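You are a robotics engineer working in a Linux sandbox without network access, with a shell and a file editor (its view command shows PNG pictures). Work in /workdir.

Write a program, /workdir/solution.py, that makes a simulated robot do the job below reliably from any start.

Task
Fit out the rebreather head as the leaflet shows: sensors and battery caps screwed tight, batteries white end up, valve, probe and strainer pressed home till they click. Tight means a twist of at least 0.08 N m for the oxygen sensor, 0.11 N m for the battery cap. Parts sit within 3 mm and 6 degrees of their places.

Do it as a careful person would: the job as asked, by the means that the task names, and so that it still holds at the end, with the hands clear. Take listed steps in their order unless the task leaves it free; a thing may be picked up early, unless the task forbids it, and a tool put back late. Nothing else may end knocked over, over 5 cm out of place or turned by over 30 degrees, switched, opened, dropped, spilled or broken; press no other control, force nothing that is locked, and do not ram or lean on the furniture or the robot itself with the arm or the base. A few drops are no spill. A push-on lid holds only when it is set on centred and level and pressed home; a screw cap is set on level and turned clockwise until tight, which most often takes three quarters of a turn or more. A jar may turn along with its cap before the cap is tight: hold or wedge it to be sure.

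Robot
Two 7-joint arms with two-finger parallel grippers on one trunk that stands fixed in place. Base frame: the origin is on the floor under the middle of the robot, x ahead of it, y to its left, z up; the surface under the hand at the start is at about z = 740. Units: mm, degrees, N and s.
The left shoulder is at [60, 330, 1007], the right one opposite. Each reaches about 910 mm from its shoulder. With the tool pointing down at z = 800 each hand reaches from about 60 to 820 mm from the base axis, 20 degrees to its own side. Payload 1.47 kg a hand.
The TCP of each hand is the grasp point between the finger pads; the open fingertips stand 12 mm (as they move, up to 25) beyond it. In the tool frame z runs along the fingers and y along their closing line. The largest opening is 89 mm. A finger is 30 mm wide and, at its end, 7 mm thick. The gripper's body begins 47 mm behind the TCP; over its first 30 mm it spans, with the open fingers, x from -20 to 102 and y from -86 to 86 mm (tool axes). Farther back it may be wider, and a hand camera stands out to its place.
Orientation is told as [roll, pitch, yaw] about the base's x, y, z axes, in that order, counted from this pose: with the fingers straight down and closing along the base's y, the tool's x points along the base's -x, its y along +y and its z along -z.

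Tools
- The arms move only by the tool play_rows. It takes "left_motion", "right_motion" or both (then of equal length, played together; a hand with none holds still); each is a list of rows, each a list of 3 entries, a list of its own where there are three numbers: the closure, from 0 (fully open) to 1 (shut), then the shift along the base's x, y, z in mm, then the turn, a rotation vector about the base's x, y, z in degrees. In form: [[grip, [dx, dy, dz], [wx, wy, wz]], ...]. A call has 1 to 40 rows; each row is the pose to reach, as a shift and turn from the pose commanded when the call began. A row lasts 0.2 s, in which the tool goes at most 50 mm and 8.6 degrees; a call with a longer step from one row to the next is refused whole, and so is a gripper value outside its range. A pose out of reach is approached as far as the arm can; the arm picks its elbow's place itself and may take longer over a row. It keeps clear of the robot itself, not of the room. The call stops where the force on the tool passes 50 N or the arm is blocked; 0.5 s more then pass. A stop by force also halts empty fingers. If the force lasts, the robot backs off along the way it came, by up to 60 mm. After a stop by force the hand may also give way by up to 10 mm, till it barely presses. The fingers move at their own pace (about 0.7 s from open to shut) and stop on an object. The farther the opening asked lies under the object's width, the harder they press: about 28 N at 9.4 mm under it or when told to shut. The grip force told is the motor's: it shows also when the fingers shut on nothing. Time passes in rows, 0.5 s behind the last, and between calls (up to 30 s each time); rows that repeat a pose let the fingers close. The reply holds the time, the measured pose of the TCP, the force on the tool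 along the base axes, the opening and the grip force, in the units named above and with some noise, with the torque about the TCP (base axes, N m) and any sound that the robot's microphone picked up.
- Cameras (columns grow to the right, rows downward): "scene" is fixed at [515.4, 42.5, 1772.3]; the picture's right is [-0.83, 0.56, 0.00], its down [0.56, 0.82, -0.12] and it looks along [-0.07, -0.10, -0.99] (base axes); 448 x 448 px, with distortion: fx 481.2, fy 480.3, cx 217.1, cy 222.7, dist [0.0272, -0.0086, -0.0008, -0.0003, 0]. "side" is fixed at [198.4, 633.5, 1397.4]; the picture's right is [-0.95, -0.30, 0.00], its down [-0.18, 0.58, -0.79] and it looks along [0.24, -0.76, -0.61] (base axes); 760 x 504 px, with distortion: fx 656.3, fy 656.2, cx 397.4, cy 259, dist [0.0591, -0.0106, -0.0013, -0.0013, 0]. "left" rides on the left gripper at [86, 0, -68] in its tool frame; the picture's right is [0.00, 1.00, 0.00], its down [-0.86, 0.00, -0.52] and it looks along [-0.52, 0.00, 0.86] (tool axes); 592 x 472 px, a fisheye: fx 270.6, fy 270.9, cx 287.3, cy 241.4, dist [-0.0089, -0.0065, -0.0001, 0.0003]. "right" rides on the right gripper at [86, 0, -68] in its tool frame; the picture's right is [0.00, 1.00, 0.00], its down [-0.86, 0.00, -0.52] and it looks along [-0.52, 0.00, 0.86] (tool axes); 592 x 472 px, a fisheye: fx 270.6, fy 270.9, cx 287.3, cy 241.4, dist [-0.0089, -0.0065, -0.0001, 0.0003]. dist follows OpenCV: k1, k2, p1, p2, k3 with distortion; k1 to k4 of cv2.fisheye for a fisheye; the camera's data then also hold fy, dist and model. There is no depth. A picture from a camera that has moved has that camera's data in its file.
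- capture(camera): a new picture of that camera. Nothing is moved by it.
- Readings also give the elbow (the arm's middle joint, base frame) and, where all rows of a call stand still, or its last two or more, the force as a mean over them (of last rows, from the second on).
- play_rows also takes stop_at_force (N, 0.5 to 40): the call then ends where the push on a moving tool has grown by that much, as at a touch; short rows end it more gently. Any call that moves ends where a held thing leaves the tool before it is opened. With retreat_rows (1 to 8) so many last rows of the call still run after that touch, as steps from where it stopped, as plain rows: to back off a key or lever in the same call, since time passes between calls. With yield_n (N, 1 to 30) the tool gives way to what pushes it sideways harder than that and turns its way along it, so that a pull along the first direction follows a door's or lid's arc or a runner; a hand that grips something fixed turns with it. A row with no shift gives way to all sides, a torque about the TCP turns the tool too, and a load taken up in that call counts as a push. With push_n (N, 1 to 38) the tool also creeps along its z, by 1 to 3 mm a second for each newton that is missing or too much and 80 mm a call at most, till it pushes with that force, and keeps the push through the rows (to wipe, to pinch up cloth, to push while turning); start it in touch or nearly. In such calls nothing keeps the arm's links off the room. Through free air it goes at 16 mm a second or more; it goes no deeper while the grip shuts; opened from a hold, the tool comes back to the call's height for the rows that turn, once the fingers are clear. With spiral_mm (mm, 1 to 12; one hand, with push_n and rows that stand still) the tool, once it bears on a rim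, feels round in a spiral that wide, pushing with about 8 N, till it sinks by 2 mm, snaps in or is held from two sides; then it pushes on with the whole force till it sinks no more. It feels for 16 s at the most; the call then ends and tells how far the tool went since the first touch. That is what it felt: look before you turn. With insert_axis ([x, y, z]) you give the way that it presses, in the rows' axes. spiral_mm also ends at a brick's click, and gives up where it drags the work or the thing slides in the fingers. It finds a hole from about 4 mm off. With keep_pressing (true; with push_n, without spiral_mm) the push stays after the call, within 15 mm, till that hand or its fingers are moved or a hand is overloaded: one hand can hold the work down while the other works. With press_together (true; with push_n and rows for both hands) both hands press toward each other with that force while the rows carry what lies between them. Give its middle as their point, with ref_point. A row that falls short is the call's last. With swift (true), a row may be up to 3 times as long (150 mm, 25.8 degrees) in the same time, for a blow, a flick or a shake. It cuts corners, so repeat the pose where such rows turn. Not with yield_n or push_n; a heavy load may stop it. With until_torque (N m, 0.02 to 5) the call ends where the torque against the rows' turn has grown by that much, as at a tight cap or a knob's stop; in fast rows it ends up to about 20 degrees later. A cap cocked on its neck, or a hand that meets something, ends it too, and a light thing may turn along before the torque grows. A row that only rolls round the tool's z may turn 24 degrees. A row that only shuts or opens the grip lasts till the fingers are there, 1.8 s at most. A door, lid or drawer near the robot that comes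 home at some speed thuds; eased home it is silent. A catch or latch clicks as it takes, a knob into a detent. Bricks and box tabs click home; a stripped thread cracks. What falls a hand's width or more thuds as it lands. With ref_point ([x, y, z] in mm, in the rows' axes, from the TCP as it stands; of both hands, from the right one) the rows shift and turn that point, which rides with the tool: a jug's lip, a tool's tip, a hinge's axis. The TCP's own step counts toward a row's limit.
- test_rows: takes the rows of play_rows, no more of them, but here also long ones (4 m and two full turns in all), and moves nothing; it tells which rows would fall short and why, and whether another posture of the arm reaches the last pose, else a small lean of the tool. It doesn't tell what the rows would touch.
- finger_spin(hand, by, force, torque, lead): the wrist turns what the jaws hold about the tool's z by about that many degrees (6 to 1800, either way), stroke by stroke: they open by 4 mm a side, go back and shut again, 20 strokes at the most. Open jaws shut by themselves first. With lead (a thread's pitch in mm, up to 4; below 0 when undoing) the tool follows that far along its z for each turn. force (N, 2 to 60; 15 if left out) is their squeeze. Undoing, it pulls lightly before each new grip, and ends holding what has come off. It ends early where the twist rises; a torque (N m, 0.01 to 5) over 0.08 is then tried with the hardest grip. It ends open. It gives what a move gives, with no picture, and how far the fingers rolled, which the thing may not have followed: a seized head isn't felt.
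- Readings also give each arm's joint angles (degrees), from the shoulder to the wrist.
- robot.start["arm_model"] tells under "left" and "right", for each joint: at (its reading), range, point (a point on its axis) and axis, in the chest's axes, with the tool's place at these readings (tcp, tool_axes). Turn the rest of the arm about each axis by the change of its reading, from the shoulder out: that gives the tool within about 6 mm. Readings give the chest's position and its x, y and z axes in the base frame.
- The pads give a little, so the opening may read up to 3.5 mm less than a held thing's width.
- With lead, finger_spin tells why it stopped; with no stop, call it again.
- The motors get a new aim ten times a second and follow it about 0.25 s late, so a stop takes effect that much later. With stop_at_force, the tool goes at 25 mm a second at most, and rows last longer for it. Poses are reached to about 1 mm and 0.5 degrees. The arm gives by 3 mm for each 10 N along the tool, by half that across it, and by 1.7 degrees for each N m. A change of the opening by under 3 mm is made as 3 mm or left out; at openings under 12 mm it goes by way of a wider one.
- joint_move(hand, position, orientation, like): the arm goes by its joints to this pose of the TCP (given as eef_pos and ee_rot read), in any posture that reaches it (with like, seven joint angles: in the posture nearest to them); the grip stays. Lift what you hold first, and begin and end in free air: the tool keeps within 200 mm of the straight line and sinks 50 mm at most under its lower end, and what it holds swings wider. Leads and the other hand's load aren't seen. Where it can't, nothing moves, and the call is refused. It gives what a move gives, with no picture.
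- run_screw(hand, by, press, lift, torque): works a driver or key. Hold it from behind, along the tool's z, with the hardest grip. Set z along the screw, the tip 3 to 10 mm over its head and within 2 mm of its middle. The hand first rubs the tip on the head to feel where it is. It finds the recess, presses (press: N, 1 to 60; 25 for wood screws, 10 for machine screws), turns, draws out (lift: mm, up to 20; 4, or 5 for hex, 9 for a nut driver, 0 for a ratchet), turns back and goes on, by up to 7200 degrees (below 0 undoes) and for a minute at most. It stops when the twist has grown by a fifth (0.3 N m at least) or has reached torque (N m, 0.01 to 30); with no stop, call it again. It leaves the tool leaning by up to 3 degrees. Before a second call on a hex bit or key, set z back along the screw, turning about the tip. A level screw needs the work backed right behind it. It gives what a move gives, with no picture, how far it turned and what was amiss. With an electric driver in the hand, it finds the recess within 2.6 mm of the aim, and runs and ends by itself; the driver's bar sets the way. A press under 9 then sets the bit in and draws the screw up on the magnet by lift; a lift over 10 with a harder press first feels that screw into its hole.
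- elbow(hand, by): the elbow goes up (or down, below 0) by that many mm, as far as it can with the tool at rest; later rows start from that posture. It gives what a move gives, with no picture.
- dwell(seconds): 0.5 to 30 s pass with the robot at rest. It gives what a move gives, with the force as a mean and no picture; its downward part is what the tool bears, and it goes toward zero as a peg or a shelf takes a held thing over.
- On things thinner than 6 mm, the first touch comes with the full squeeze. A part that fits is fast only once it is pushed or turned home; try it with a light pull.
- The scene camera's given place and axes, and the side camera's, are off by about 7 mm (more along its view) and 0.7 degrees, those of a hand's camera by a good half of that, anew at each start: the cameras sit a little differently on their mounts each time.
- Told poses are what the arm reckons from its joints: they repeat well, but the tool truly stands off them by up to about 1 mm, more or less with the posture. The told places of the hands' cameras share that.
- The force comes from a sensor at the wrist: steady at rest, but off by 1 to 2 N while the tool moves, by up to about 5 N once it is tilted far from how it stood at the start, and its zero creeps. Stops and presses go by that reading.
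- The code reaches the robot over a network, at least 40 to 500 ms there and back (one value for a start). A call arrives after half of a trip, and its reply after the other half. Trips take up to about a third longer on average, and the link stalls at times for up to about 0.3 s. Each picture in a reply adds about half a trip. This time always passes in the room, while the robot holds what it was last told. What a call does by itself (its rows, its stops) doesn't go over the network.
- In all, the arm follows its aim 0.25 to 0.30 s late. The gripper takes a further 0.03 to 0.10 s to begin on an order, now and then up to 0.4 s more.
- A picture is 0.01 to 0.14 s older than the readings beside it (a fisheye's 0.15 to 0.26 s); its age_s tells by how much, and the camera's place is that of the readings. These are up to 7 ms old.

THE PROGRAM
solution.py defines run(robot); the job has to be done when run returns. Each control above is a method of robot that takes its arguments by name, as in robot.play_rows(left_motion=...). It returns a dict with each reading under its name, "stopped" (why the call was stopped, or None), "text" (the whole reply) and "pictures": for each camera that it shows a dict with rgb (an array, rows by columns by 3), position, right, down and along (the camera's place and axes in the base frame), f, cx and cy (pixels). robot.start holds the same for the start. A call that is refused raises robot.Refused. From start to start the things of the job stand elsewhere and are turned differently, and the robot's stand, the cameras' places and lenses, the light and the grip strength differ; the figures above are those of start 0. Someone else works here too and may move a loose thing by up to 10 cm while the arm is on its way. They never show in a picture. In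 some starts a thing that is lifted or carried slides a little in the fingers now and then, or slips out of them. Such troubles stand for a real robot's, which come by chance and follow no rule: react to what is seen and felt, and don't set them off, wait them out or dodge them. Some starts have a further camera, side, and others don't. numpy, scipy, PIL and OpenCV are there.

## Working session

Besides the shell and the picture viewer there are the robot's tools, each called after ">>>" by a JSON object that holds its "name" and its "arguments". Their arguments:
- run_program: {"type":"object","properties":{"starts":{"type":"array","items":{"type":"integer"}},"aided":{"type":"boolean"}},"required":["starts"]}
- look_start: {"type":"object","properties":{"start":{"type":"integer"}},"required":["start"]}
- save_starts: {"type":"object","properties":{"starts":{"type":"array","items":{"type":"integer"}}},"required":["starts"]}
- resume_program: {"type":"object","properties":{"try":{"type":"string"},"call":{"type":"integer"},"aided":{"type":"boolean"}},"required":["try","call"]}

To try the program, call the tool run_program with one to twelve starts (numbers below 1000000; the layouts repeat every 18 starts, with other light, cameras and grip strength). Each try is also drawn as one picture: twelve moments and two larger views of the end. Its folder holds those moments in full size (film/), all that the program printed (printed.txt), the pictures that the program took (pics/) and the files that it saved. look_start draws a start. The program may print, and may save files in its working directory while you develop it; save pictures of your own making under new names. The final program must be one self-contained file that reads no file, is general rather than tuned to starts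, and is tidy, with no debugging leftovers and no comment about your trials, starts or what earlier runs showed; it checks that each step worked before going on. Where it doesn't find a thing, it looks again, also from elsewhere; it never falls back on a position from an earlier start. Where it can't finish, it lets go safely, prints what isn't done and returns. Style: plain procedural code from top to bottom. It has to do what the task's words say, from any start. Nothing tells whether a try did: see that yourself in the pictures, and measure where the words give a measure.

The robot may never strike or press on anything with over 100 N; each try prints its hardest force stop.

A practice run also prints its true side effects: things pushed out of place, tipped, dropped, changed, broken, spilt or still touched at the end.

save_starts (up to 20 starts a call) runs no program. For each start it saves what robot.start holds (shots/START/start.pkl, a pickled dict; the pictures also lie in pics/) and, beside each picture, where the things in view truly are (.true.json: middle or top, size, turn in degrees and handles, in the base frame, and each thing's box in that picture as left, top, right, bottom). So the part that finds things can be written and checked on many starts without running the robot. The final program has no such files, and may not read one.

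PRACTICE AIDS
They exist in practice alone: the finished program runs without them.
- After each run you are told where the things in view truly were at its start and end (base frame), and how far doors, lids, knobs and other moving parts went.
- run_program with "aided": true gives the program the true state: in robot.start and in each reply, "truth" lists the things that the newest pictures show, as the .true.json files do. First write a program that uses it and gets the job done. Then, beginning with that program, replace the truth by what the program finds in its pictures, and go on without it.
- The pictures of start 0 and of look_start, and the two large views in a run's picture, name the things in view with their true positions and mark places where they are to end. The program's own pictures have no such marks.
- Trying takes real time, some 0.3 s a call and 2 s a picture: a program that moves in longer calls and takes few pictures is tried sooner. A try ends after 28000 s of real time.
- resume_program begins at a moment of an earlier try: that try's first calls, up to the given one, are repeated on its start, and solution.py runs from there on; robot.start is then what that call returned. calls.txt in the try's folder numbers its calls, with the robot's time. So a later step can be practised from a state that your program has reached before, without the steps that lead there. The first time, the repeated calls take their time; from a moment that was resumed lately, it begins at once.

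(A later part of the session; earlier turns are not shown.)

```bash
cd /workdir && cat src/a_base.py src/b_data.py src/c_shapes.py src/d_motion.py
```

```text
"""Fits out the rebreather head in the order of its leaflet.

The hand cameras are calibrated on the head itself. Each part is found by its colour and its
outline, taken by the top (a lying one by way of the other hand), set into its socket under a
force guard, and then screwed tight or pressed home. All poses are (position, axes) pairs.
"""

import functools
import itertools

import cv2
import numpy as np
from scipy.spatial.transform import Rotation

HANDS = ("left", "right")
SIDE = {"left": 1, "right": -1}
AHEAD, LEFT, UP = np.eye(3)
TOOL_DOWN = np.diag([-1.0, 1.0, -1.0])
FULL_OPENING = 88.8

world = {}


class Setback(Exception):
    """A step did not go as it should."""


def unit(v):
    v = np.asarray(v, float)
    return v / (np.linalg.norm(v, axis=-1, keepdims=True) + 1e-12)


def length(v):
    return np.linalg.norm(v, axis=-1)


def dot(a, b):
    return np.sum(a * b, axis=-1, keepdims=True)


def across(v, axis):
    """The part of v that is square to a unit axis."""
    return v - axis * dot(v, axis)


def angle(a, b):
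    return np.degrees(np.arccos(np.clip(dot(unit(a), unit(b))[..., 0], -1, 1)))


def turn(vector):
    """Rotation matrix of a rotation vector in degrees."""
    return Rotation.from_rotvec(np.array(vector, float), degrees=True).as_matrix()


def turn_vector(matrix):
    return Rotation.from_matrix(matrix).as_rotvec(degrees=True)


def swing(a, b):
    """Shortest rotation vector that takes direction a to direction b."""
    return unit(np.cross(a, b)) * angle(a, b)


def frame(z, x):
    """Axes with the given z, and x as near as possible to the given one."""
    z = unit(z)
    x = unit(across(np.asarray(x, float), z))
    return np.stack([x, np.cross(z, x), z], axis=-1)


def heading(degrees):
    a = np.radians(degrees)
    return np.stack([np.cos(a), np.sin(a), np.zeros_like(a)], axis=-1)


def spread(low, high, step):
    """The middles of equal pieces of a range."""
    count = max(1, round((high - low) / step))
    return low + (np.arange(count) + 0.5) * (high - low) / count


def marks(low, high, step):
    """Evenly spaced values from one end of a range to the other."""
    return np.linspace(low, high, int(np.ceil((high - low) / step)) + 1)


def grid(xs, ys, zs):
    return np.stack(np.meshgrid(xs, ys, zs), axis=-1).reshape(-1, 3).astype(float)


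def placed(points, position, axes):
    """Points of a body in the outer frame, for one pose of it or for many."""
    return position[..., None, :] + points @ np.swapaxes(axes, -1, -2)


def standing(points, spot):
    """The same for a body that stands level at a spot: x, y, z and heading."""
    return spot[:3] + np.asarray(points, float) @ turn(spot[3] * UP).T


def other(hand):
    return HANDS[hand == "left"]
TABLE_Z = 740.0
BOARD_HALF, BOARD_HEIGHT, BOARD_BORDER = np.array([140.0, 280.0]), 11.0, 4.0
BOARD_COLOUR = np.array([0.72, 0.90, 1.0])
HEAD_RADIUS, HEAD_HEIGHT = 88.0, 53.0
HEAD_ON_BOARD = np.array([25.0, 0.0, 0.0])
LEAFLET_HALF, LEAFLET_LENGTH, LEAFLET_SLOPE = 211.0, 306.0, np.array([0.5, 0.0, 0.866])

# Holders and rests in the board's frame: x, y, height over the board, radius.
HOLDERS = [(-85, y, 9, 12.7) for y in (122, 183.5, 245)] + [(-90, y, 18, 14) for y in (-125, -183)]
HOLDERS += [(-85, -243, 11, 10), (60, -245, 18, 8)] + [(x, y, 12, 5.5) for x in (-29, -20, -10, -1) for y in (167, 223)]

# Sockets in the head's frame: x, y, height of the rim over the table, outer and inner radius.
SOCKETS = {
    "left sensor": (-42, 56, 61, 13.7, 8.7),
    "middle sensor": (-42, 0, 61, 13.7, 8.7),
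    "right sensor": (-42, -56, 61, 13.7, 8.7),
    "valve": (66, 22, 65, 10.7, 5.5),
    "probe": (66, -24, 65, 7.8, 3.2),
    "left battery": (28, 54, 103, 11.7, 9.8),
    "right battery": (28, -54, 103, 11.7, 9.8),
    "tube": (12, 0, 67, 19.8, 15.9),
}

# Places of the parts in the leaflet's order: kind, socket, and the heights of the part's foot over
# the table when it bears on the rim, when it is set in, and when it is home.
PLACES = {
    "left sensor": ("sensor", "left sensor", 61, 56, 53),
    "middle sensor": ("sensor", "middle sensor", 61, 56, 53),
    "right sensor": ("sensor", "right sensor", 61, 56, 53),
    "contact bar": ("bar", "middle sensor", 105, 93, 93),
    "valve": ("valve", "valve", 65, 53, 53),
    "probe": ("probe", "probe", 65, 53, 53),
    "left battery": ("battery", "left battery", 103, 51, 51),
    "right battery": ("battery", "right battery", 103, 51, 51),
    "left cap": ("cap", "left battery", 103, 96, 93),
    "right cap": ("cap", "right battery", 103, 96, 93),
    "tube": ("tube", "tube", 67, 51, 51),
    "sleeve": ("sleeve", "tube", 131, 71, 71),
    "strainer": ("strainer", "tube", 131, 119, 119),
}
TORQUES = {"sensor": 0.17, "cap": 0.22}
THREAD_LEAD = 1.0
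PRESSES = ("valve", "probe", "strainer")

# Round parts as stacks of cylinders from the foot up: from, to, radius, colour.
STACKS = {
    "sleeve": [(0, 36, 25, "yellow")],
    "cap": [(0, 28, 16.3, "red")],
    "probe": [(0, 12, 2.5, "steel"), (12, 49, 7.5, "orange")],
    "sensor": [(0, 8.3, 7.8, "white"), (8.3, 31, 14.6, "white"), (31, 41, 14.2, "teal"), (41, 52, 2.8, "brass")],
    "strainer": [(0, 17, 19, "blue")],
    "battery": [(0, 55, 9, "blue"), (55, 65, 9, "white")],
    "valve": [(0, 12, 5, "brass"), (12, 20, 10.4, "brass"), (20, 49.7, 12.3, "dark"), (49.7, 53, 4.6, "brass")],
    "tube": [(0, 16, 15, "grey"), (16, 20, 21, "grey"), (20, 80, 15, "grey")],
}
BAR_HALF = np.array([12.0, 70.0, 5.0])

# Radius of the opening in the foot and in the top.
BORES = {"cap": (12.5, 0), "tube": (12, 12), "sleeve": (16, 16), "strainer": (15.5, 0)}

# The colour that gives a part away, and how far over the foot it lies; the plainest come first.
KEY_COLOURS = {
    "bar": ("green", 5),
    "sleeve": ("yellow", 18),
    "cap": ("red", 14),
    "probe": ("orange", 30),
    "sensor": ("teal", 37),
    "strainer": ("blue", 8),
    "battery": ("blue", 27),
    "valve": ("brass", 14),
    "tube": ("grey", 40),
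}

# Where the fingers take a part: from, to, its width there, and how far they reach over its top.
GRIPS = {
    "sensor": (8, 41, 29, 11),
    "bar": (0, 10, 24, 8),
    "valve": (20, 50, 25, 12),
    "probe": (12, 49, 15, 13),
    "battery": (0, 65, 18, 11),
    "cap": (0, 28, 33, 12),
    "tube": (20, 80, 30, 18),
    "sleeve": (0, 36, 50, 11),
    "strainer": (0, 17, 38, 11),
}

# Where the fingers take a part by its thin end: the middle of the pads, and the width there.
STUBS = {"sensor": (59.5, 5.4), "probe": (-5.5, 5), "valve": (-5.5, 10)}

# Ranges of hue, saturation and brightness in a picture that is balanced on the board.
COLOURS = {
    "green": ((135, 162), (0.3, 1), (0.15, 2)),
    "yellow": ((42, 62), (0.5, 1), (0.25, 3)),
    "brass": ((38, 64), (0.3, 1), (0.25, 3)),
    "orange": ((14, 32), (0.5, 1), (0.4, 3)),
    "red": ((-12, 8), (0.45, 1), (0.12, 3)),
    "teal": ((174, 192), (0.44, 1), (0.2, 2)),
    "blue": ((212, 238), (0.42, 1), (0.2, 3)),
    "board": ((194, 208), (0.22, 0.36), (0.7, 1.4)),
    "grey": ((207, 225), (0.145, 0.23), (0.45, 0.9)),
    "dark": ((-180, 180), (0, 0.35), (0, 0.55)),
    "white": ((-180, 180), (0, 0.14), (0.8, 3)),
    "steel": ((-180, 180), (0, 0.2), (0, 3)),
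}

# Outline of a finger as its camera sees it, from the tip of the pad: start, end, outward direction.
FINGER_EDGES = [
    ((-10, 0, -2.2), (10, 0, -2.2), (0, 0, 1)),
    ((-14.5, 0, -24), (-14.5, 0, -7), (0, -1, 0)),
    ((15, 3.0, -2.0), (15, 5.5, -2.0), (0, 0, 1)),
    ((15, 7.5, -13), (15, 7.5, -4), (0, 1, 0)),
]

APPROACH, TAKING_GAP, RELEASE_GAP = 45, 16, 7
ARM_GIVE = 0.8
ATTEMPTS = 6

# Where the cameras look from, ahead of the head and to either side of it.
SURVEY = [(-50, 130), (110, 170), (20, 340)]
SECOND_SURVEY = [(-100, 150), (-80, 320), (150, 330), (40, 120)]
# Shapes of the parts, the head and the hand


def height(kind):
    return 2 * BAR_HALF[2] if kind == "bar" else STACKS[kind][-1][1]


def middle(part):
    return part["position"] + part["axes"][:, 2] * height(part["kind"]) / 2


def in_base(part, position, axes):
    """A part given in some frame, brought out of it."""
    return dict(part, position=position + axes @ part["position"], axes=axes @ part["axes"])


def in_frame(part, position, axes):
    return dict(part, position=(part["position"] - position) @ axes, axes=axes.T @ part["axes"])


def at_place(place, level):
    """The part of a place with its foot at a height over the table."""
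    kind, socket = PLACES[place][:2]
    head = world["head"]
    return dict(kind=kind, position=standing([*SOCKETS[socket][:2], level], head), axes=turn(head[3] * UP))


def fitted_parts():
    return [at_place(place, level) for place, level in world["fitted"].items()]


def held_parts():
    return [in_base(part, *tool(hand)) for hand, part in world["held"].items()]


def stack_skin(stack, bores, step):
    """Patches of a stack's surface, as rows of point, normal, area and colour."""
    rows = []
    radii = [bores[0]] + [section[2] for section in stack] + [bores[1]]
    for i, (low, high, radius, colour) in enumerate(stack):
        bands = spread(low, high, step)
        rings = [(z, radius, 0, (high - low) / len(bands)) for z in bands]
        for z, inner, facing in ((low, radii[i], -1), (high, radii[i + 2], 1)):
            if inner < radius - 1:
                bands = spread(inner, radius, step)
                rings += [(z, r, facing, (radius - inner) / len(bands)) for r in bands]
        for z, r, facing, breadth in rings:
            spokes = heading(spread(0, 360, min(np.degrees(step / r), 60)) + 7 * z)
            area = 2 * np.pi * r * breadth / len(spokes)
            rows += [(r * s + z * UP, facing * UP if facing else s, area, colour) for s in spokes]
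    return rows


@functools.cache
def skin(kind, step=7.0):
    """Points, normals, areas and colours of a part's surface in its own frame."""
    if kind != "bar":
        rows = stack_skin(STACKS[kind], BORES.get(kind, (0, 0)), step)
    else:
        rows = []
        for i, sign in itertools.product(range(3), (-1, 1)):
            spans = [[sign * h] if j == i else spread(-h, h, step) for j, h in enumerate(BAR_HALF)]
            rows += [(p + BAR_HALF[2] * UP, sign * np.eye(3)[i], step**2, "green") for p in grid(*spans)]
    return [np.array(column) for column in zip(*rows)]


@functools.cache
def cylinder_shell(low, high, radius):
    """Points close together on the wall and the top of a cylinder."""
    rings = [(z, radius) for z in marks(low, high, 5)] + [(high, r) for r in np.arange(radius - 6, 0, -6)]
    return np.concatenate([r * heading(spread(0, 360, min(230 / r, 60))) + z * UP for z, r in rings])


def box_shell(low, high, step):
    points = grid(*(marks(a, b, step) for a, b in zip(low, high)))
    return points[(np.isclose(points, low) | np.isclose(points, high)).any(axis=1)]


def shell(part):
    """Points close together on a part's surface."""
    if part["kind"] == "bar":
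        points = box_shell(-BAR_HALF, BAR_HALF, 4) + BAR_HALF[2] * UP
    else:
        points = np.concatenate([cylinder_shell(*section[:3]) for section in STACKS[part["kind"]]])
    return placed(points, part["position"], part["axes"])


def solids(parts, head=True):
    """The given parts and the head as stacks of cylinders, each with its pose."""
    found = []
    for part in parts:
        if part["kind"] == "bar":
            lengthwise = frame(part["axes"][:, 1], part["axes"][:, 0])
            found += [([(-70, 70, 7)], middle(part) + x * part["axes"][:, 0], lengthwise) for x in (-6, 6)]
        else:
            found.append((STACKS[part["kind"]], part["position"], part["axes"]))
    if head:
        found.append(([(BOARD_HEIGHT, HEAD_HEIGHT, HEAD_RADIUS)], world["head"][:3], np.eye(3)))
        for name, (x, y, top, outer, _) in SOCKETS.items():
            stack = [(HEAD_HEIGHT, top, outer)] + [(HEAD_HEIGHT, top - 11, 15)] * ("battery" in name)
            found.append((stack, standing([x, y, 0], world["head"]), np.eye(3)))
    return found


def distance_to(bodies, points):
    """Distance of points from the nearest of some solids; 0 inside."""
    nearest = np.full(points.shape[:-1], np.inf)
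    for stack, position, axes in bodies:
        local = (points - position) @ axes
        for low, high, radius, *_ in stack:
            along = np.maximum(abs(local[..., 2] - (low + high) / 2) - (high - low) / 2, 0)
            nearest = np.minimum(nearest, np.hypot(np.maximum(length(local[..., :2]) - radius, 0), along))
    return nearest


def pierce(stack, eye, points, shrink=0.0):
    """How far along the rays from eye to points each cylinder of a stack is met; inf if it isn't."""
    low, high, radius = (np.array([section[:3] for section in stack]) + np.array([1, -1, -1]) * shrink).T
    rays = (points - eye + 1e-9)[:, None]
    a, b = np.sum(rays[..., :2] ** 2, axis=-1), rays[..., :2] @ eye[:2]
    square = b * b - a * (eye[:2] @ eye[:2] - radius**2)
    root, ends = np.sqrt(abs(square)), np.stack([low - eye[2], high - eye[2]])[:, None] / rays[..., 2]
    enter = np.maximum((-b - root) / a, ends.min(axis=0))
    leave = np.minimum((-b + root) / a, ends.max(axis=0))
    return np.where((square > 0) & (enter < leave) & (leave > 0), enter, np.inf)


def ground(points):
    """Height of the table, the board or the head's disc under points."""
    board, head = world["board"], world["head"]
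    over_board = (abs((points - board[:3]) @ turn(board[3] * UP))[..., :2] < BOARD_HALF).all(axis=-1)
    over_head = length(points[..., :2] - head[:2]) < HEAD_RADIUS - 3
    return TABLE_Z + np.where(over_head, HEAD_HEIGHT, over_board * BOARD_HEIGHT)


@functools.cache
def rims(kind):
    """The circular edges of a round part: points, tangents, outward directions, and which are bores."""
    stack, rows = STACKS[kind], []
    for i, (low, high, radius, _) in enumerate(stack):
        for z, facing in ((low, -1), (high, 1)):
            step = radius - (stack[i + facing][2] if 0 <= i + facing < len(stack) else 0)
            for s in heading(spread(0, 360, 140 / radius)) if step >= 0 else ():
                rounding = 0.25 * (step > 1) * (s + facing * UP)
                rows.append((radius * s + z * UP - rounding, np.cross(UP, s), s + facing * UP, 0))
    for radius, z, facing in zip(BORES.get(kind, ()), (0, height(kind)), (-1, 1)):
        for s in heading(spread(0, 360, 10)) if radius else ():
            rows.append((radius * s + z * UP, np.cross(UP, s), -s, facing))
    return [np.array(column) for column in zip(*rows)]


def stack_outline(kind, eye):
    """Edges of a round part seen from eye: points, tangents, outward directions, colours in and out."""
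    stack = STACKS[kind]
    points, tangents, outward, bore = rims(kind)
    facing = bore * (eye[2] - points[:, 2]) >= 0
    pieces = [(points[facing], tangents[facing], outward[facing])]
    bearing, distance = np.degrees(np.arctan2(eye[1], eye[0])), length(eye[:2])
    for low, high, radius, _ in stack:
        if distance > 1.5 * radius:
            for s in heading(bearing + np.degrees(np.arccos(radius / distance)) * np.array([-1, 1])):
                line = radius * s + spread(low + 0.5, high - 0.5, 2.5)[:, None] * UP
                pieces.append((line, 0 * line + UP, 0 * line + s))
    points, tangents, outward = (np.concatenate(column) for column in zip(*pieces))
    beside = unit(np.cross(points - eye, tangents))
    beside *= np.sign(dot(beside, outward))
    colours = np.array([section[3] for section in stack] + [""])
    hits = [pierce(stack, eye, points + shift * beside) for shift in (-0.9, 0.9)]
    inside, outside = (colours[np.where(np.isinf(t.min(axis=1)), -1, t.argmin(axis=1))] for t in hits)
    keep = (pierce(stack, eye, points, 0.5).min(axis=1) > 1) & (inside != "")
    return points[keep], tangents[keep], beside[keep], inside[keep], outside[keep]


def bar_outline(eye):
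    """The same for the contact bar: its box against the background, and its eyelets."""
    rows, centre, axes = [], BAR_HALF[2] * UP, np.eye(3)
    for i, p, q in itertools.product(range(3), (-1, 1), (-1, 1)):
        a, b = p * axes[i - 1], q * axes[i - 2]
        if sum(normal @ (eye - centre) > abs(normal) @ BAR_HALF for normal in (a, b)) == 1:
            line = centre + (a + b) * BAR_HALF + spread(-BAR_HALF[i], BAR_HALF[i], 3)[:, None] * axes[i]
            rows += [(point, axes[i], a + b, "green", "") for point in line]
    for y, s in itertools.product((-56, 0, 56), heading(spread(0, 360, 20))):
        rows.append((2 * centre + y * LEFT + 7 * s, np.cross(UP, s), -s, "green", "brass"))
    return [np.array(column) for column in zip(*rows)]


def outline(part, eye):
    eye = (eye - part["position"]) @ part["axes"]
    points, tangents, outward, *colours = bar_outline(eye) if part["kind"] == "bar" else stack_outline(part["kind"], eye)
    return placed(points, part["position"], part["axes"]), tangents @ part["axes"].T, outward @ part["axes"].T, *colours


def fingertip(opening):
    """How far the fingertips stand beyond the TCP."""
    return np.sqrt(55**2 - (opening / 2 - 8.95) ** 2) - 30


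def hand_boxes(opening):
    """The hand as boxes in the tool frame: their low and their high corners."""
    half, tip = opening / 2, fingertip(opening)
    finger = [
        ((-15.5, half, tip - 10), (15.5, half + 7.5, tip)),
        ((-15.5, half, tip - 45), (15.5, half + 12.5, tip - 10)),
        ((-14, half, tip - 70), (14, half + 22, tip - 45)),
        ((-8, half, tip - 95), (8, 59 + 0.305 * opening, tip - 57)),
    ]
    mirrored = [((a[0], -b[1], a[2]), (b[0], -a[1], b[2])) for a, b in finger]
    body = [
        ((-29, -53, -100), (29, 53, -46)),
        ((-42, -56, -160), (42, 56, -97)),
        ((-66, -24, -122), (-29, 24, -76)),
        ((68, -19, -103), (112, 19, -61)),
        ((39, -12, -129), (84, 12, -81)),
        ((-54, -54, -290), (54, 54, -160)),
    ]
    boxes = np.array(finger + mirrored + body, float)
    return boxes[:, 0], boxes[:, 1]


@functools.cache
def hand_shell(opening):
    return np.concatenate([box_shell(low, high, 5 if high[2] > -10 else 16) for low, high in zip(*hand_boxes(opening))])


def clearance(points, poses, opening):
    """The least distance, up to 15 mm, between points and a hand at some poses."""
    low, high = hand_boxes(opening)
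    local = np.concatenate([(points - position) @ axes for position, axes in poses])
    local = local[(local[:, 2] < high[0, 2] + 15) & (abs(local[:, 1]) < high[3, 1] + 15) & (abs(local[:, 0]) < 127)]
    gaps = np.maximum(np.maximum(low - local[:, None], local[:, None] - high), 0)
    return np.sqrt(np.einsum("ijk,ijk->ij", gaps, gaps).min(initial=15**2))


def leaflet_shell():
    sheet = grid([0], marks(-LEAFLET_HALF, LEAFLET_HALF, 10), [0]) + marks(0, LEAFLET_LENGTH, 10)[:, None, None] * LEAFLET_SLOPE
    edges = grid(marks(0, 190, 10), (-LEAFLET_HALF, LEAFLET_HALF), marks(0, 260, 10))
    edges = edges[edges[:, 2] < edges[:, 0] * LEAFLET_SLOPE[2] / LEAFLET_SLOPE[0]]
    return standing(np.vstack([sheet.reshape(-1, 3), edges]), world["leaflet"]) - 3 * AHEAD


def obstacles(around, spare=None, radius=200):
    """Points on everything near a spot, except on one part."""
    parts = world["loose"] + fitted_parts()
    clouds = [shell(part) for part in parts if spare is None or (part["position"] != spare["position"]).any()]
    clouds += [cylinder_shell(*section) + position for stack, position, _ in solids([]) for section in stack]
    for x, y, top, size in HOLDERS:
        clouds.append(standing(cylinder_shell(0, top, size) + [x, y, BOARD_HEIGHT], world["board"]))
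    floor = np.vstack([grid(*[marks(-span, span, span / 11)] * 2, [0]) for span in (44, 130)]) + around
    floor[:, 2] = ground(floor) - 2
    points = np.concatenate(clouds + [floor, leaflet_shell()])
    return points[length((points - around)[:, :2]) < radius]
# Moving the arms


def listen(reply):
    for line in reply["text"].splitlines():
        if line.startswith("heard"):
            world["sounds"] += [sound for sound in ("snap", "click", "pop") if sound in line]


def clicked():
    """Whether a part was heard to click home, and not to come out again."""
    return bool(world["sounds"]) and world["sounds"][-1] != "pop"


def send(control, **arguments):
    """Calls a control of the robot and keeps its readings."""
    try:
        world["reading"] = getattr(world["robot"], control)(**arguments)
    except world["robot"].Refused as refusal:
        raise Setback(f"{control} was refused: {refusal}")
    world["commanded"].pop(arguments.get("hand"), None)
    listen(world["reading"])
    return world["reading"]


def tool(hand):
    """Measured position and axes of a hand's TCP."""
    reading = world["reading"]
    axes = Rotation.from_euler("xyz", reading[hand + "_ee_rot"], degrees=True).as_matrix()
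    return np.array(reading[hand + "_eef_pos"]), axes @ TOOL_DOWN


def commanded(hand):
    """The pose from which a hand's next rows count."""
    return world["commanded"].get(hand) or tool(hand)


def note_arrival(hand, pose):
    """The readings scatter about the commanded pose, so they correct it only in part unless it was missed."""
    position, axes = tool(hand)
    shift, twist = position - pose[0], turn_vector(axes @ pose[1].T)
    share = 0.3 if length(shift) < 1.3 and length(twist) < 0.8 and not world["reading"]["stopped"] else 1
    world["commanded"][hand] = pose[0] + share * shift, turn(share * twist) @ pose[1]


def width(hand):
    return world["reading"][hand + "_gripper_width"]


def joints(hand):
    return np.array(world["reading"][hand + "_joint angles"])


def arm_strain(hand, position, axes):
    """How far the arm must stretch for a pose, the wrist's twist from its middle, and its bend."""
    shoulder, z = world["shoulder"][hand], axes[..., 2]
    flange = position - 247 * z
    side = unit(across(shoulder - flange, z))
    for _ in range(3):
        line = flange + 76 * side - shoulder
        stretch = length(line)[..., None]
        ahead = (297.7**2 - 351.2**2 + stretch**2) / (2 * stretch)
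        rise = np.sqrt(np.maximum(297.7**2 - ahead**2, 0)) + 77
        forearm = shoulder + ahead * unit(line) + rise * unit(across(UP, unit(line)))
        side = unit(across(forearm - flange, z))
    twist = np.degrees(np.arctan2(-dot(side, axes[..., 1]), -dot(side, axes[..., 0])))
    return stretch[..., 0], twist[..., 0], angle(flange + 76 * side - forearm, z)


def joint_senses(hand):
    """The signs with which the first joint reads a heading and the last one a twist."""
    model = world["robot"].start["arm_model"][hand]
    return np.sign(model["axis"][0][2]), -np.sign(np.dot(model["axis"][6], np.array(model["tool_axes"])[2]))


def outward(hand, position):
    return unit(across(position - world["shoulder"][hand], UP))


def eased(hand, position, axes, limit=636):
    """The pose, leant outward as far as the arm needs to reach it."""
    for _ in range(100):
        if arm_strain(hand, position, axes)[0] <= limit:
            break
        axes = turn(0.5 * np.cross(outward(hand, position), UP)) @ axes
    return position, axes


def path(hand, start, goal, step, turn_step, unwind=False):
    """Poses on a straight line; with unwind the tool rolls the way that the wrist allows."""
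    (p0, r0), (p1, r1) = start, goal
    lean = swing(r0[:, 2], r1[:, 2])
    roll = turn_vector((turn(lean) @ r0).T @ r1)[2]

    def poses(count):
        s = np.arange(count + 1)[:, None] / count
        return p0 + s * (p1 - p0), turn(s * lean) @ r0 @ turn(s * roll * UP)

    if unwind:
        twist = np.unwrap(arm_strain(hand, *poses(24))[1], period=360)
        twist += 360 * round((joint_senses(hand)[1] * joints(hand)[6] - twist[0]) / 360)
        roll += 360 * round(twist[-1] / 360)
    count = max(length(p1 - p0) / step, (length(lean) + abs(roll)) / turn_step)
    return list(zip(*poses(int(count) + 1)))[1:]


def play(tracks, **options):
    """Plays lists of poses, one for each hand named, in as few calls as will do; returns why it was stopped."""
    count = max(len(track) for track in tracks.values())
    tracks = {hand: track + track[-1:] * (count - len(track)) for hand, track in tracks.items()}
    for first in range(0, count, 40):
        motions = {}
        for hand, track in tracks.items():
            p0, r0 = commanded(hand)
            steps = [((p - p0).tolist(), turn_vector(r @ r0.T).tolist()) for p, r in track[first : first + 40]]
            motions[hand + "_motion"] = [[world["grip"][hand], shift, twist] for shift, twist in steps]
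        stopped = send("play_rows", **motions, **options)["stopped"]
        for hand, track in tracks.items():
            note_arrival(hand, track[: first + 40][-1])
        if stopped:
            break
    for hand, hold in list(world["held"].items()):
        if width(hand) < 0.2 * hold["width"] or (list(tracks) == [hand] and "left the tool" in (stopped or "")):
            raise Setback(f"the {world['held'].pop(hand)['kind']} slipped out of the {hand} hand")
    return stopped


def move(hand, position, axes=None, step=25, rest=0, **options):
    """A straight move, with some rows at rest after it; returns why it was stopped."""
    start = commanded(hand)
    track = path(hand, start, (position, start[1] if axes is None else axes), step, 8.4)
    return play({hand: track + track[-1:] * rest}, **options)


def shift_by(hand, shift, **options):
    return move(hand, commanded(hand)[0] + shift, **options)


def stay(hand, rows, **options):
    return play({hand: [commanded(hand)] * rows}, **options)


def load(hand):
    """The force with which something bears a hand up."""
    return world["reading"][hand + "_contact_force"][2]


def press(hand, spot, force, depth):
    """From a touch, presses down in steps until a click, a force or a depth; returns the force reached.

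    The arm gives way under the load, also outward, so its aim is moved to keep the TCP over a spot.
    The load is taken off again at the end.
    """
    (aim, axes), zero, lowest = commanded(hand), load(hand), tool(hand)[0][2] - depth
    step = 2.5 * UP + 0.5 * outward(hand, spot)
    for _ in range(30):
        aim = aim - step - 0.8 * across(tool(hand)[0] - spot, UP)
        if move(hand, aim, axes, rest=2):
            return 0
        world["commanded"][hand], reached = (aim, axes), load(hand) - zero
        if clicked() or reached > force or tool(hand)[0][2] < lowest:
            break
    move(hand, tool(hand)[0], axes, step=5, rest=2)
    return reached


def set_opening(hand, opening, wait=True):
    """Sets the opening in mm, at once or along with the next move."""
    world["grip"][hand] = float(np.clip(1 - opening / FULL_OPENING, 0, 1))
    if wait:
        stay(hand, 1)


def flight_level():
    tops = [middle(part)[2] + height(part["kind"]) / 2 for part in world["loose"] + fitted_parts()]
    return max(tops + [TABLE_Z + SOCKETS["left battery"][2]]) + 18


def hover(hand, position, axes):
    """A pose raised until the hand and its load clear everything, and drawn back from the leaflet."""
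    level = flight_level()
    body = np.vstack([hand_shell(round(width(hand)))] + [shell(part) for h, part in world["held"].items() if h == hand])
    for _ in range(2):
        position = position + UP * max(level - position[2] - (body @ axes[2]).min(), 0)
        axes = eased(hand, position, axes, 642)[1]
    while "leaflet" in world and clearance(leaflet_shell(), [(position, axes)], 60) < 14:
        position = position + [-6, 0, 2]
    return position, axes


def route(hand, goal):
    """Poses that lead up, across and down to a goal."""
    start = tool(hand)
    above, over = hover(hand, *start), hover(hand, *goal)
    corners = [above] * (3 if length(above[0] - start[0]) > 3 else 1)
    corners += [hover(hand, *pose) for pose in path(hand, above, over, 55, 17, unwind=True)]
    corners += [over] * (2 if length(over[0] - goal[0]) > 3 else 0) + [goal] * 4
    return [pose for a, b in zip([start] + corners, corners) for pose in path(hand, a, b, 60, 20)]


def arrived(hand, goal):
    position, axes = tool(hand)
    return length(position - goal[0]) < 4 and length(turn_vector(axes @ goal[1].T)) < 2.5


def reset_posture(hand, goal):
    """Goes to a pose over the goal by the joints, with the elbow up and the wrist unwound."""
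    move(hand, *hover(hand, *tool(hand)))
    position, axes = hover(hand, *goal)
    position, axes = eased(hand, position + 45 * UP, axes)
    move(hand, *eased(hand, tool(hand)[0] + 45 * UP, tool(hand)[1]))
    x, y, _ = outward(hand, position - 247 * axes[:, 2])
    first, last = joint_senses(hand)
    like = [first * np.degrees(np.arctan2(y, x)), 20, 0, 80, 0, 80, last * float(arm_strain(hand, position, axes)[1])]
    orientation = Rotation.from_matrix(axes @ TOOL_DOWN).as_euler("xyz", degrees=True)
    try:
        send("joint_move", hand=hand, position=position.tolist(), orientation=orientation.tolist(), like=[float(a) for a in like])
    except Setback:
        send("elbow", hand=hand, by=150)


def travel(goals):
    """Takes each hand named over everything to its goal, where it comes to rest."""
    play({hand: route(hand, goal) for hand, goal in goals.items()}, swift=True)
    for hand, goal in goals.items():
        if not arrived(hand, goal) or abs(joints(hand)[2]) > 80:
            reset_posture(hand, goal)
            play({hand: route(hand, goal)}, swift=True)
        if not arrived(hand, goal):
            raise Setback(f"the {hand} hand did not get where it was sent")


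def outward_pose(hand, position, lean=0.0):
    """A pose with the camera on the far side and the fingers leant outward."""
    ahead = outward(hand, position)
    return eased(hand, position, turn(lean * np.cross(ahead, UP)) @ frame(-UP, ahead))


def rest_pose(hand):
    return outward_pose(hand, world["shoulder"][hand] + [310, 170 * SIDE[hand], -10])
```

```bash
cd /workdir && cat src/e_camera.py src/f_scene.py
```

```text
# Pictures


def aim(view):
    """Sets a view's camera pose from the tool's pose and the camera's mounting."""
    position, axes = view["tool"]
    offset, tilt = world["mount"][view["hand"]]
    shift = world["calibration"][view["hand"]]
    view["eye"] = position + axes @ (offset + tilt @ shift[:3])
    view["axes"] = axes @ tilt @ turn(shift[3:])
    return view


def make_view(hand, picture):
    view = dict(picture, hand=hand, tool=tool(hand), width=width(hand), maps={})
    view["image"] = cv2.GaussianBlur(picture["rgb"].astype(np.float32), (0, 0), 0.6)
    return aim(view)


def look(hand):
    reply = world["robot"].capture(camera=hand)
    listen(reply)
    return make_view(hand, reply["pictures"][hand])


def project(view, points):
    local = (points - view["eye"]) @ view["axes"]
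    x, y, z = local[..., 0], local[..., 1], local[..., 2]
    k = view["dist"]
    radius = np.hypot(x, y) + 1e-9
    t = np.arctan2(radius, z)
    t2 = t * t
    scale = t * (1 + t2 * (k[0] + t2 * (k[1] + t2 * (k[2] + t2 * k[3])))) / radius
    return np.stack([view["f"] * x * scale + view["cx"], view["fy"] * y * scale + view["cy"]], axis=-1)


def sample(image, pixels, method=cv2.INTER_LINEAR):
    """Image values at any array of pixels; 0 outside the image."""
    flat = pixels.reshape(-1, 2).astype(np.float32)
    table = np.resize(flat, (len(flat) // 1024 + 1, 1024, 2))
    values = cv2.remap(image, table, None, method).reshape(-1, *image.shape[2:])
    return values[: len(flat)].reshape(pixels.shape[:-1] + image.shape[2:])


def in_picture(view, points):
    pixels = project(view, points)
    rows, columns = view["image"].shape[:2]
    inside = (pixels > 6).all(-1) & (pixels < [columns - 6, rows - 6]).all(-1)
    return inside & (angle(points - view["eye"], view["axes"][:, 2]) < 59)


def behind_hand(view, points):
    """Which points a hand hides from its own camera."""
    position, axes = view["tool"]
    eye = (view["eye"] - position) @ axes
    rays = ((points - view["eye"]) @ axes + 1e-9)[..., None, :]
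    low, high = (corner[:9] for corner in hand_boxes(view["width"]))
    near, far = (low - eye) / rays, (high - eye) / rays
    enter, leave = np.minimum(near, far).max(axis=-1), np.maximum(near, far).min(axis=-1)
    return ((enter < leave) & (enter < 1) & (leave > 0)).any(axis=-1)


def visible(view, points, bodies=()):
    """Which points a view shows, past its own hand and the given solids."""
    shown = in_picture(view, points) & ~behind_hand(view, points)
    for stack, position, axes in bodies:
        hits = pierce(stack, (view["eye"] - position) @ axes, (points - position) @ axes, 0.4)
        shown &= hits.min(axis=1) > 0.998
    return shown


def set_gain(hand, views):
    """Balances a camera on the board."""
    spots = grid(marks(-120, 120, 12), marks(-264, 264, 12), [BOARD_HEIGHT])
    spots = standing(spots[abs(spots[:, 1]) > 120], world["board"])
    values = [sample(view["image"], project(view, spots[visible(view, spots)])) for view in views]
    world["gain"][hand] = BOARD_COLOUR / np.median(np.concatenate(values), axis=0)


def balanced(view):
    """Hue, saturation and brightness of a view, with the board as the measure of white and of light."""
    hsv = cv2.cvtColor(view["image"] * world["gain"][view["hand"]].astype(np.float32), cv2.COLOR_RGB2HSV)
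    hues, saturations = COLOURS["board"][:2]
    board = (abs(hsv[..., 0] - np.mean(hues)) < 9) & (abs(hsv[..., 1] - np.mean(saturations)) < 0.08)
    board &= hsv[..., 2] > 0.5
    hsv[..., 2] /= np.median(hsv[..., 2][board]) if board.sum() > 3000 else 1
    return cv2.split(hsv)


def colour_map(view, colour):
    """How well each pixel matches a colour, in 64ths; for "light", the logarithm of its brightness."""
    if colour not in view["maps"]:
        if colour == "light":
            match = np.log1p(view["image"] @ np.float32([0.06, 0.04, 0]))
        else:
            match = 1
            for values, (low, high), soft in zip(balanced(view), COLOURS[colour], (6, 0.06, 0.1)):
                off = (values - (low + high) / 2 + 180) % 360 - 180
                match = match * np.clip(1 + ((high - low) / 2 - abs(off)) / soft, 0, 1)
        view["maps"][colour] = np.uint8(64 * match + 0.5)
    return view["maps"][colour]


def colour_at(view, colour, pixels):
    return sample(colour_map(view, colour), pixels) / np.float32(64)


def colour_match(view, colours, pixels):
    """How well pixels match the colours named for their first axis."""
    match = np.zeros(pixels.shape[:-1], np.float32)
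    for colour in np.unique(colours):
        match[colours == colour] = colour_at(view, colour, pixels[colours == colour])
    return match


def edge_errors(view, points, tangents, outward, reach, strength):
    """Looks across each projected edge point for the edge in the picture.

    strength turns the pixels along the search lines into edge strengths. Returns the points, their
    errors in pixels, how these change with the points' positions, and the strengths found.
    """
    pixels = project(view, points)
    slope = np.stack([project(view, points + 0.1 * e) - pixels for e in np.eye(3)], axis=-1) * 10
    along = unit(np.einsum("nij,nj->ni", slope, tangents))
    normal = along[:, ::-1] * [1, -1]
    normal *= np.where(dot(normal, np.einsum("nij,nj->ni", slope, outward)) < 0, -1, 1)
    steps = np.arange(-reach - 2.5, reach + 2.6, 0.5)
    lines = pixels[:, None] + steps[:, None] * normal[:, None]
    values = sum(sample(view["image"], lines + s * along[:, None], cv2.INTER_CUBIC) for s in (-0.7, 0.7))
    found, weights = strength((values[:, 5:-3] - values[:, 3:-5]) / 2, lines)
    steps = steps[4:-4]
    peaks = (found[:, 1:-1] >= found[:, :-2]) & (found[:, 1:-1] > found[:, 2:])
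    ranked = peaks * (found * weights)[:, 1:-1] / (1 + (steps[1:-1] / reach) ** 2)
    best, rows = np.argmax(ranked, axis=1) + 1, np.arange(len(points))
    a, b, c = (found[rows, best + i] for i in (-1, 0, 1))
    errors = steps[best] + 0.25 * np.clip((a - c) / np.minimum(a - 2 * b + c, -1e-6), -1, 1)
    strengths = (found * weights)[rows, best] * (ranked.max(axis=1) > 0)
    return points, errors, np.einsum("ni,nij->nj", normal, slope), strengths


def brightening(signs):
    """Edge strength for edges that get brighter (1) or darker (-1) outward."""
    return lambda change, lines: (change @ [0.6, 0.4, 0.0] * np.reshape(signs, (-1, 1)), 1)


def trust(errors, strengths, reach):
    """Weights of edge points: strong ones that agree with the model count."""
    return np.sqrt(np.clip((strengths - 2) / 8, 0, 1)) / (1 + (2 * errors / reach) ** 2)


def outline_errors(view, part, bodies, reach):
    """Edge errors along the visible outline of a part."""
    edges = outline(part, view["eye"])
    shown = visible(view, edges[0], bodies)
    points, tangents, outward, inside, outside = (column[shown] for column in edges)

    def strength(change, lines):
        match = colour_match(view, inside, lines)
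        within, beyond = (match[:, :-8] + match[:, 1:-7]) / 2, (match[:, 8:] + match[:, 7:-1]) / 2
        border = (0.3 + 1.7 * within) * (1 - 0.8 * beyond)
        return length(change), np.where((inside != outside)[:, None], border, 0.8)

    return edge_errors(view, points, tangents, outward, reach, strength)


def ring_points(names, radius, count):
    spokes = heading(spread(0, 360, 360 / count))
    rings = [np.array(SOCKETS[name][:3]) + spokes * radius(*SOCKETS[name][3:]) for name in names]
    return np.reshape(rings, (-1, 3)), np.tile(spokes, (len(names), 1))


def open_sockets():
    return [name for name in SOCKETS if name not in world["fitted"]]


def ring_errors(view, head, bodies, reach):
    """Edge errors on the rims of the open sockets."""
    outer, spokes = ring_points(open_sockets(), lambda outer, inner: outer, 24)
    inner = ring_points(open_sockets(), lambda outer, inner: inner, 24)[0]
    points = standing(np.vstack([outer, inner]), head)
    shown = visible(view, points, bodies)
    spokes = (np.vstack([spokes, spokes]) @ turn(head[3] * UP).T)[shown]
    signs = np.repeat([-1, 1], len(outer))[shown]
    return edge_errors(view, points[shown], np.cross(UP, spokes), spokes, reach, brightening(signs))


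def finger_errors(view, reach):
    """Edge errors on the outline of the hand's own fingers."""
    tip = np.array([0, view["width"] / 2, fingertip(view["width"])])
    pieces = []
    for side, (start, end, outward) in itertools.product((-1, 1), FINGER_EDGES):
        line = np.linspace(start, end, 10) + tip
        pieces.append(np.stack([line, 0 * line + unit(line[-1] - line[0]), 0 * line + outward]) * [1, side, 1])
    position, axes = view["tool"]
    points, tangents, outward = np.concatenate(pieces, axis=1) @ axes.T
    return edge_errors(view, points + position, tangents, outward, reach, brightening(1))


def solve(rows, values):
    return np.linalg.lstsq(np.vstack(rows), np.concatenate(values), rcond=None)[0]


def agreement(errors, strengths):
    """The share of edge points at which the picture has an edge."""
    return np.sum(np.clip(strengths / 6, 0, 1) * (abs(errors) < 1.1)) / (len(errors) + 10)
# Finding the head, the board and the leaflet


def search(views, clues, guess, spans, step, headings):
    """The spot near a guess at which a body's clues show best, and how well.

    A clue is a colour, points that have it, partners that haven't, and the most a pair may count.
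    """
    shifts = grid(marks(-spans[0], spans[0], step), marks(-spans[1], spans[1], step), [0])[:, None]
    best = (-np.inf, guess)
    for degrees in headings:
        spot, scores = guess + [0, 0, 0, degrees], 0
        for view, (colour, *pair, most) in itertools.product(views, clues):
            points, partners = (standing(p, spot) + shifts for p in pair)
            contrast = colour_at(view, colour, project(view, points)) - colour_at(view, colour, project(view, partners))
            shown = in_picture(view, points) & in_picture(view, partners)
            scores = scores + (np.clip(contrast / most, -1, 1) * shown).sum(axis=1)
        if scores.max() > best[0]:
            best = (scores.max(), spot + np.append(shifts[scores.argmax()], 0))
    return best[1], best[0] / len(views) / sum(len(clue[1]) for clue in clues)


def head_clues():
    """The bright rims of the open sockets, and the colours of the parts that are in place."""
    names = [name for name in open_sockets() if "battery" not in name]
    rims_and_beside = (lambda outer, inner: (outer + inner) / 2, lambda outer, inner: outer + 3.5)
    clues = [("light", *(ring_points(names, radius, 8)[0] for radius in rims_and_beside), 0.4)] if names else []
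    spokes = heading(spread(0, 360, 45))
    for place, level in world["fitted"].items():
        kind, socket = PLACES[place][:2]
        if kind in ("sensor", "probe", "cap", "strainer"):
            top, radius = np.array([*SOCKETS[socket][:2], level + GRIPS[kind][1]]), GRIPS[kind][2] / 2
            clues.append((KEY_COLOURS[kind][0], top + (radius - 3) * spokes, top + (radius + 4) * spokes, 1))
    return clues


def find_disc(views):
    """Finds the head anywhere on the table as a dark disc."""
    spokes = heading(spread(0, 360, 20))
    clues = [("light", a * spokes + z * UP, b * spokes + HEAD_HEIGHT * UP, 0.6) for a, b, z in ((98, 80, 53), (135, 55, 11))]
    world["head"] = search(views, clues, np.array([600, 0, TABLE_Z, 0]), (260, 360), 8, [0])[0]


def find_sockets(view):
    """Finds just where the head is and how it is turned, in a view from above it."""
    spot = search([view], head_clues(), world["head"], (45, 45), 2.5, np.arange(-180, 180, 4))[0]
    world["head"], score = search([view], head_clues(), spot, (4, 4), 1, marks(-3, 3, 1))
    return score


def find_board(views):
    """Finds the board by the edge of its blue top."""
    a, b = BOARD_HALF - BOARD_BORDER
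    edges = np.vstack([grid((-a, a), marks(-260, 260, 40), [BOARD_HEIGHT]), grid(marks(-120, 120, 30), (-b, b), [BOARD_HEIGHT])])
    outward = (abs(edges) == [a, b, 0]) * np.sign(edges)
    for margin, span, step in ((10, 110, 7), (4, 9, 1.8), (1.5, 3, 0.6)):
        clue = ("board", edges - margin * outward, edges + margin * outward, 0.8)
        world["board"] = search(views, [clue], world["board"], (span, span), step, marks(-margin, margin, margin / 4))[0]


def find_leaflet(views):
    """Finds the foot of the leaflet, which stands behind the board, by its white margin."""
    foot, side = grid([0], marks(-190, 190, 20), [0]) + 4 * LEAFLET_SLOPE, marks(20, 270, 18)[:, None] * LEAFLET_SLOPE
    edges = np.vstack([foot, side + LEAFLET_HALF * LEFT, side - LEAFLET_HALF * LEFT])
    outward = np.vstack([0 * foot - LEAFLET_SLOPE, 0 * side + LEFT, 0 * side - LEFT])
    spot = np.append(standing([195, 0, 0], world["board"]), world["board"][3])
    for margin, spans, step, turns in ((6, (50, 160), 5, marks(-15, 15, 2.5)), (3, (7, 7), 1.5, marks(-2, 2, 1))):
        clue = ("light", edges - margin * outward, edges + margin * outward, 0.15)
        spot = search(views, [clue], spot, spans, step, turns)[0]
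    world["leaflet"] = spot


def calibrate(hand, views):
    """Fits a hand camera's mounting, and the head's spot, to views of the head and the fingers."""
    correction = world["calibration"][hand] = np.zeros(6)
    for reach in (24, 24, 16, 8):
        rows, values = [np.eye(3) / 4], [-correction[:3] / 4]
        for view in map(aim, views):
            _, errors, slopes, found = finger_errors(view, reach)
            weight = trust(errors, found, reach)
            rows.append(-slopes @ view["axes"] * weight[:, None])
            values.append(errors * weight)
        correction[:3] += solve(rows, values)
    seen = np.array([search([aim(view)], head_clues(), world["head"], (12, 12), 1.5, (-2, 0, 2))[0] for view in views])
    head = np.median(seen, axis=0)
    drift = seen[:, :3] - head[:3]
    leeway = np.concatenate([[4, 4, 4, 0.4, 0.4, 0.4], [99, 99, 1, 99], np.full(drift.size, 0.4)])
    for reach in (4, 4, 3, 3, 2, 2):
        state = np.concatenate([correction, [0, 0, head[2] - TABLE_Z, 0], drift.ravel()])
        rows, values, matched = [np.diag(1 / leeway)], [-state / leeway], []
        for i, view in enumerate(map(aim, views)):
            rings = ring_errors(view, head + np.append(drift[i], 0), (), reach)
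            for on_rings, (points, errors, slopes, found) in ((True, rings), (False, finger_errors(view, reach))):
                row = np.zeros((len(points), len(leeway)))
                row[:, :3] = -slopes @ view["axes"]
                row[:, 3:6] = np.radians(np.cross(slopes, points - view["eye"]) @ view["axes"])
                if on_rings:
                    row[:, 6:9] = row[:, 10 + 3 * i : 13 + 3 * i] = slopes
                    row[:, 9] = np.radians(np.cross(points - head[:3], slopes)[:, 2])
                    matched.append(agreement(errors, found))
                weight = trust(errors, found, reach)
                rows.append(row * weight[:, None])
                values.append(errors * weight)
        change = solve(rows, values)
        correction += change[:6]
        head, drift = head + change[6:10], drift + change[10:].reshape(-1, 3)
    world["head"] = head
    return min(matched)


def fit_head(view, reaches):
    """Fits the head, with the parts that are in place, to one view; returns how well it agrees."""
    leeway = np.array([20, 20, 0.7, 20])
    for reach in reaches:
        head, parts, held = world["head"], fitted_parts(), solids(held_parts(), head=False)
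        bodies = solids(parts) + held
        pieces = [ring_errors(view, head, bodies, reach)]
        pieces += [outline_errors(view, part, solids(parts[:i] + parts[i + 1 :]) + held, reach) for i, part in enumerate(parts)]
        points, errors, slopes, found = (np.concatenate(column) for column in zip(*pieces))
        weight = trust(errors, found, reach) * np.where(np.arange(len(points)) < len(pieces[0][0]), 1, 0.5)
        rows = np.column_stack([slopes, np.radians(np.cross(points - head[:3], slopes)[:, 2])]) * weight[:, None]
        world["head"] = head + solve([rows, np.diag(1 / leeway)], [errors * weight, [0, 0, TABLE_Z - head[2], 0] / leeway])
    return agreement(errors, found)


def track_head(view):
    """Follows the head, which is loose and may have slid."""
    before = world["head"]
    if fit_head(view, (4, 3, 2, 2)) < 0.5:
        world["head"] = search([view], head_clues(), before, (20, 20), 1.5, marks(-8, 8, 2))[0]
        if fit_head(view, (5, 4, 3, 2, 2)) < 0.4:
            world["head"] = before
            raise Setback("the head is not where it was")
```

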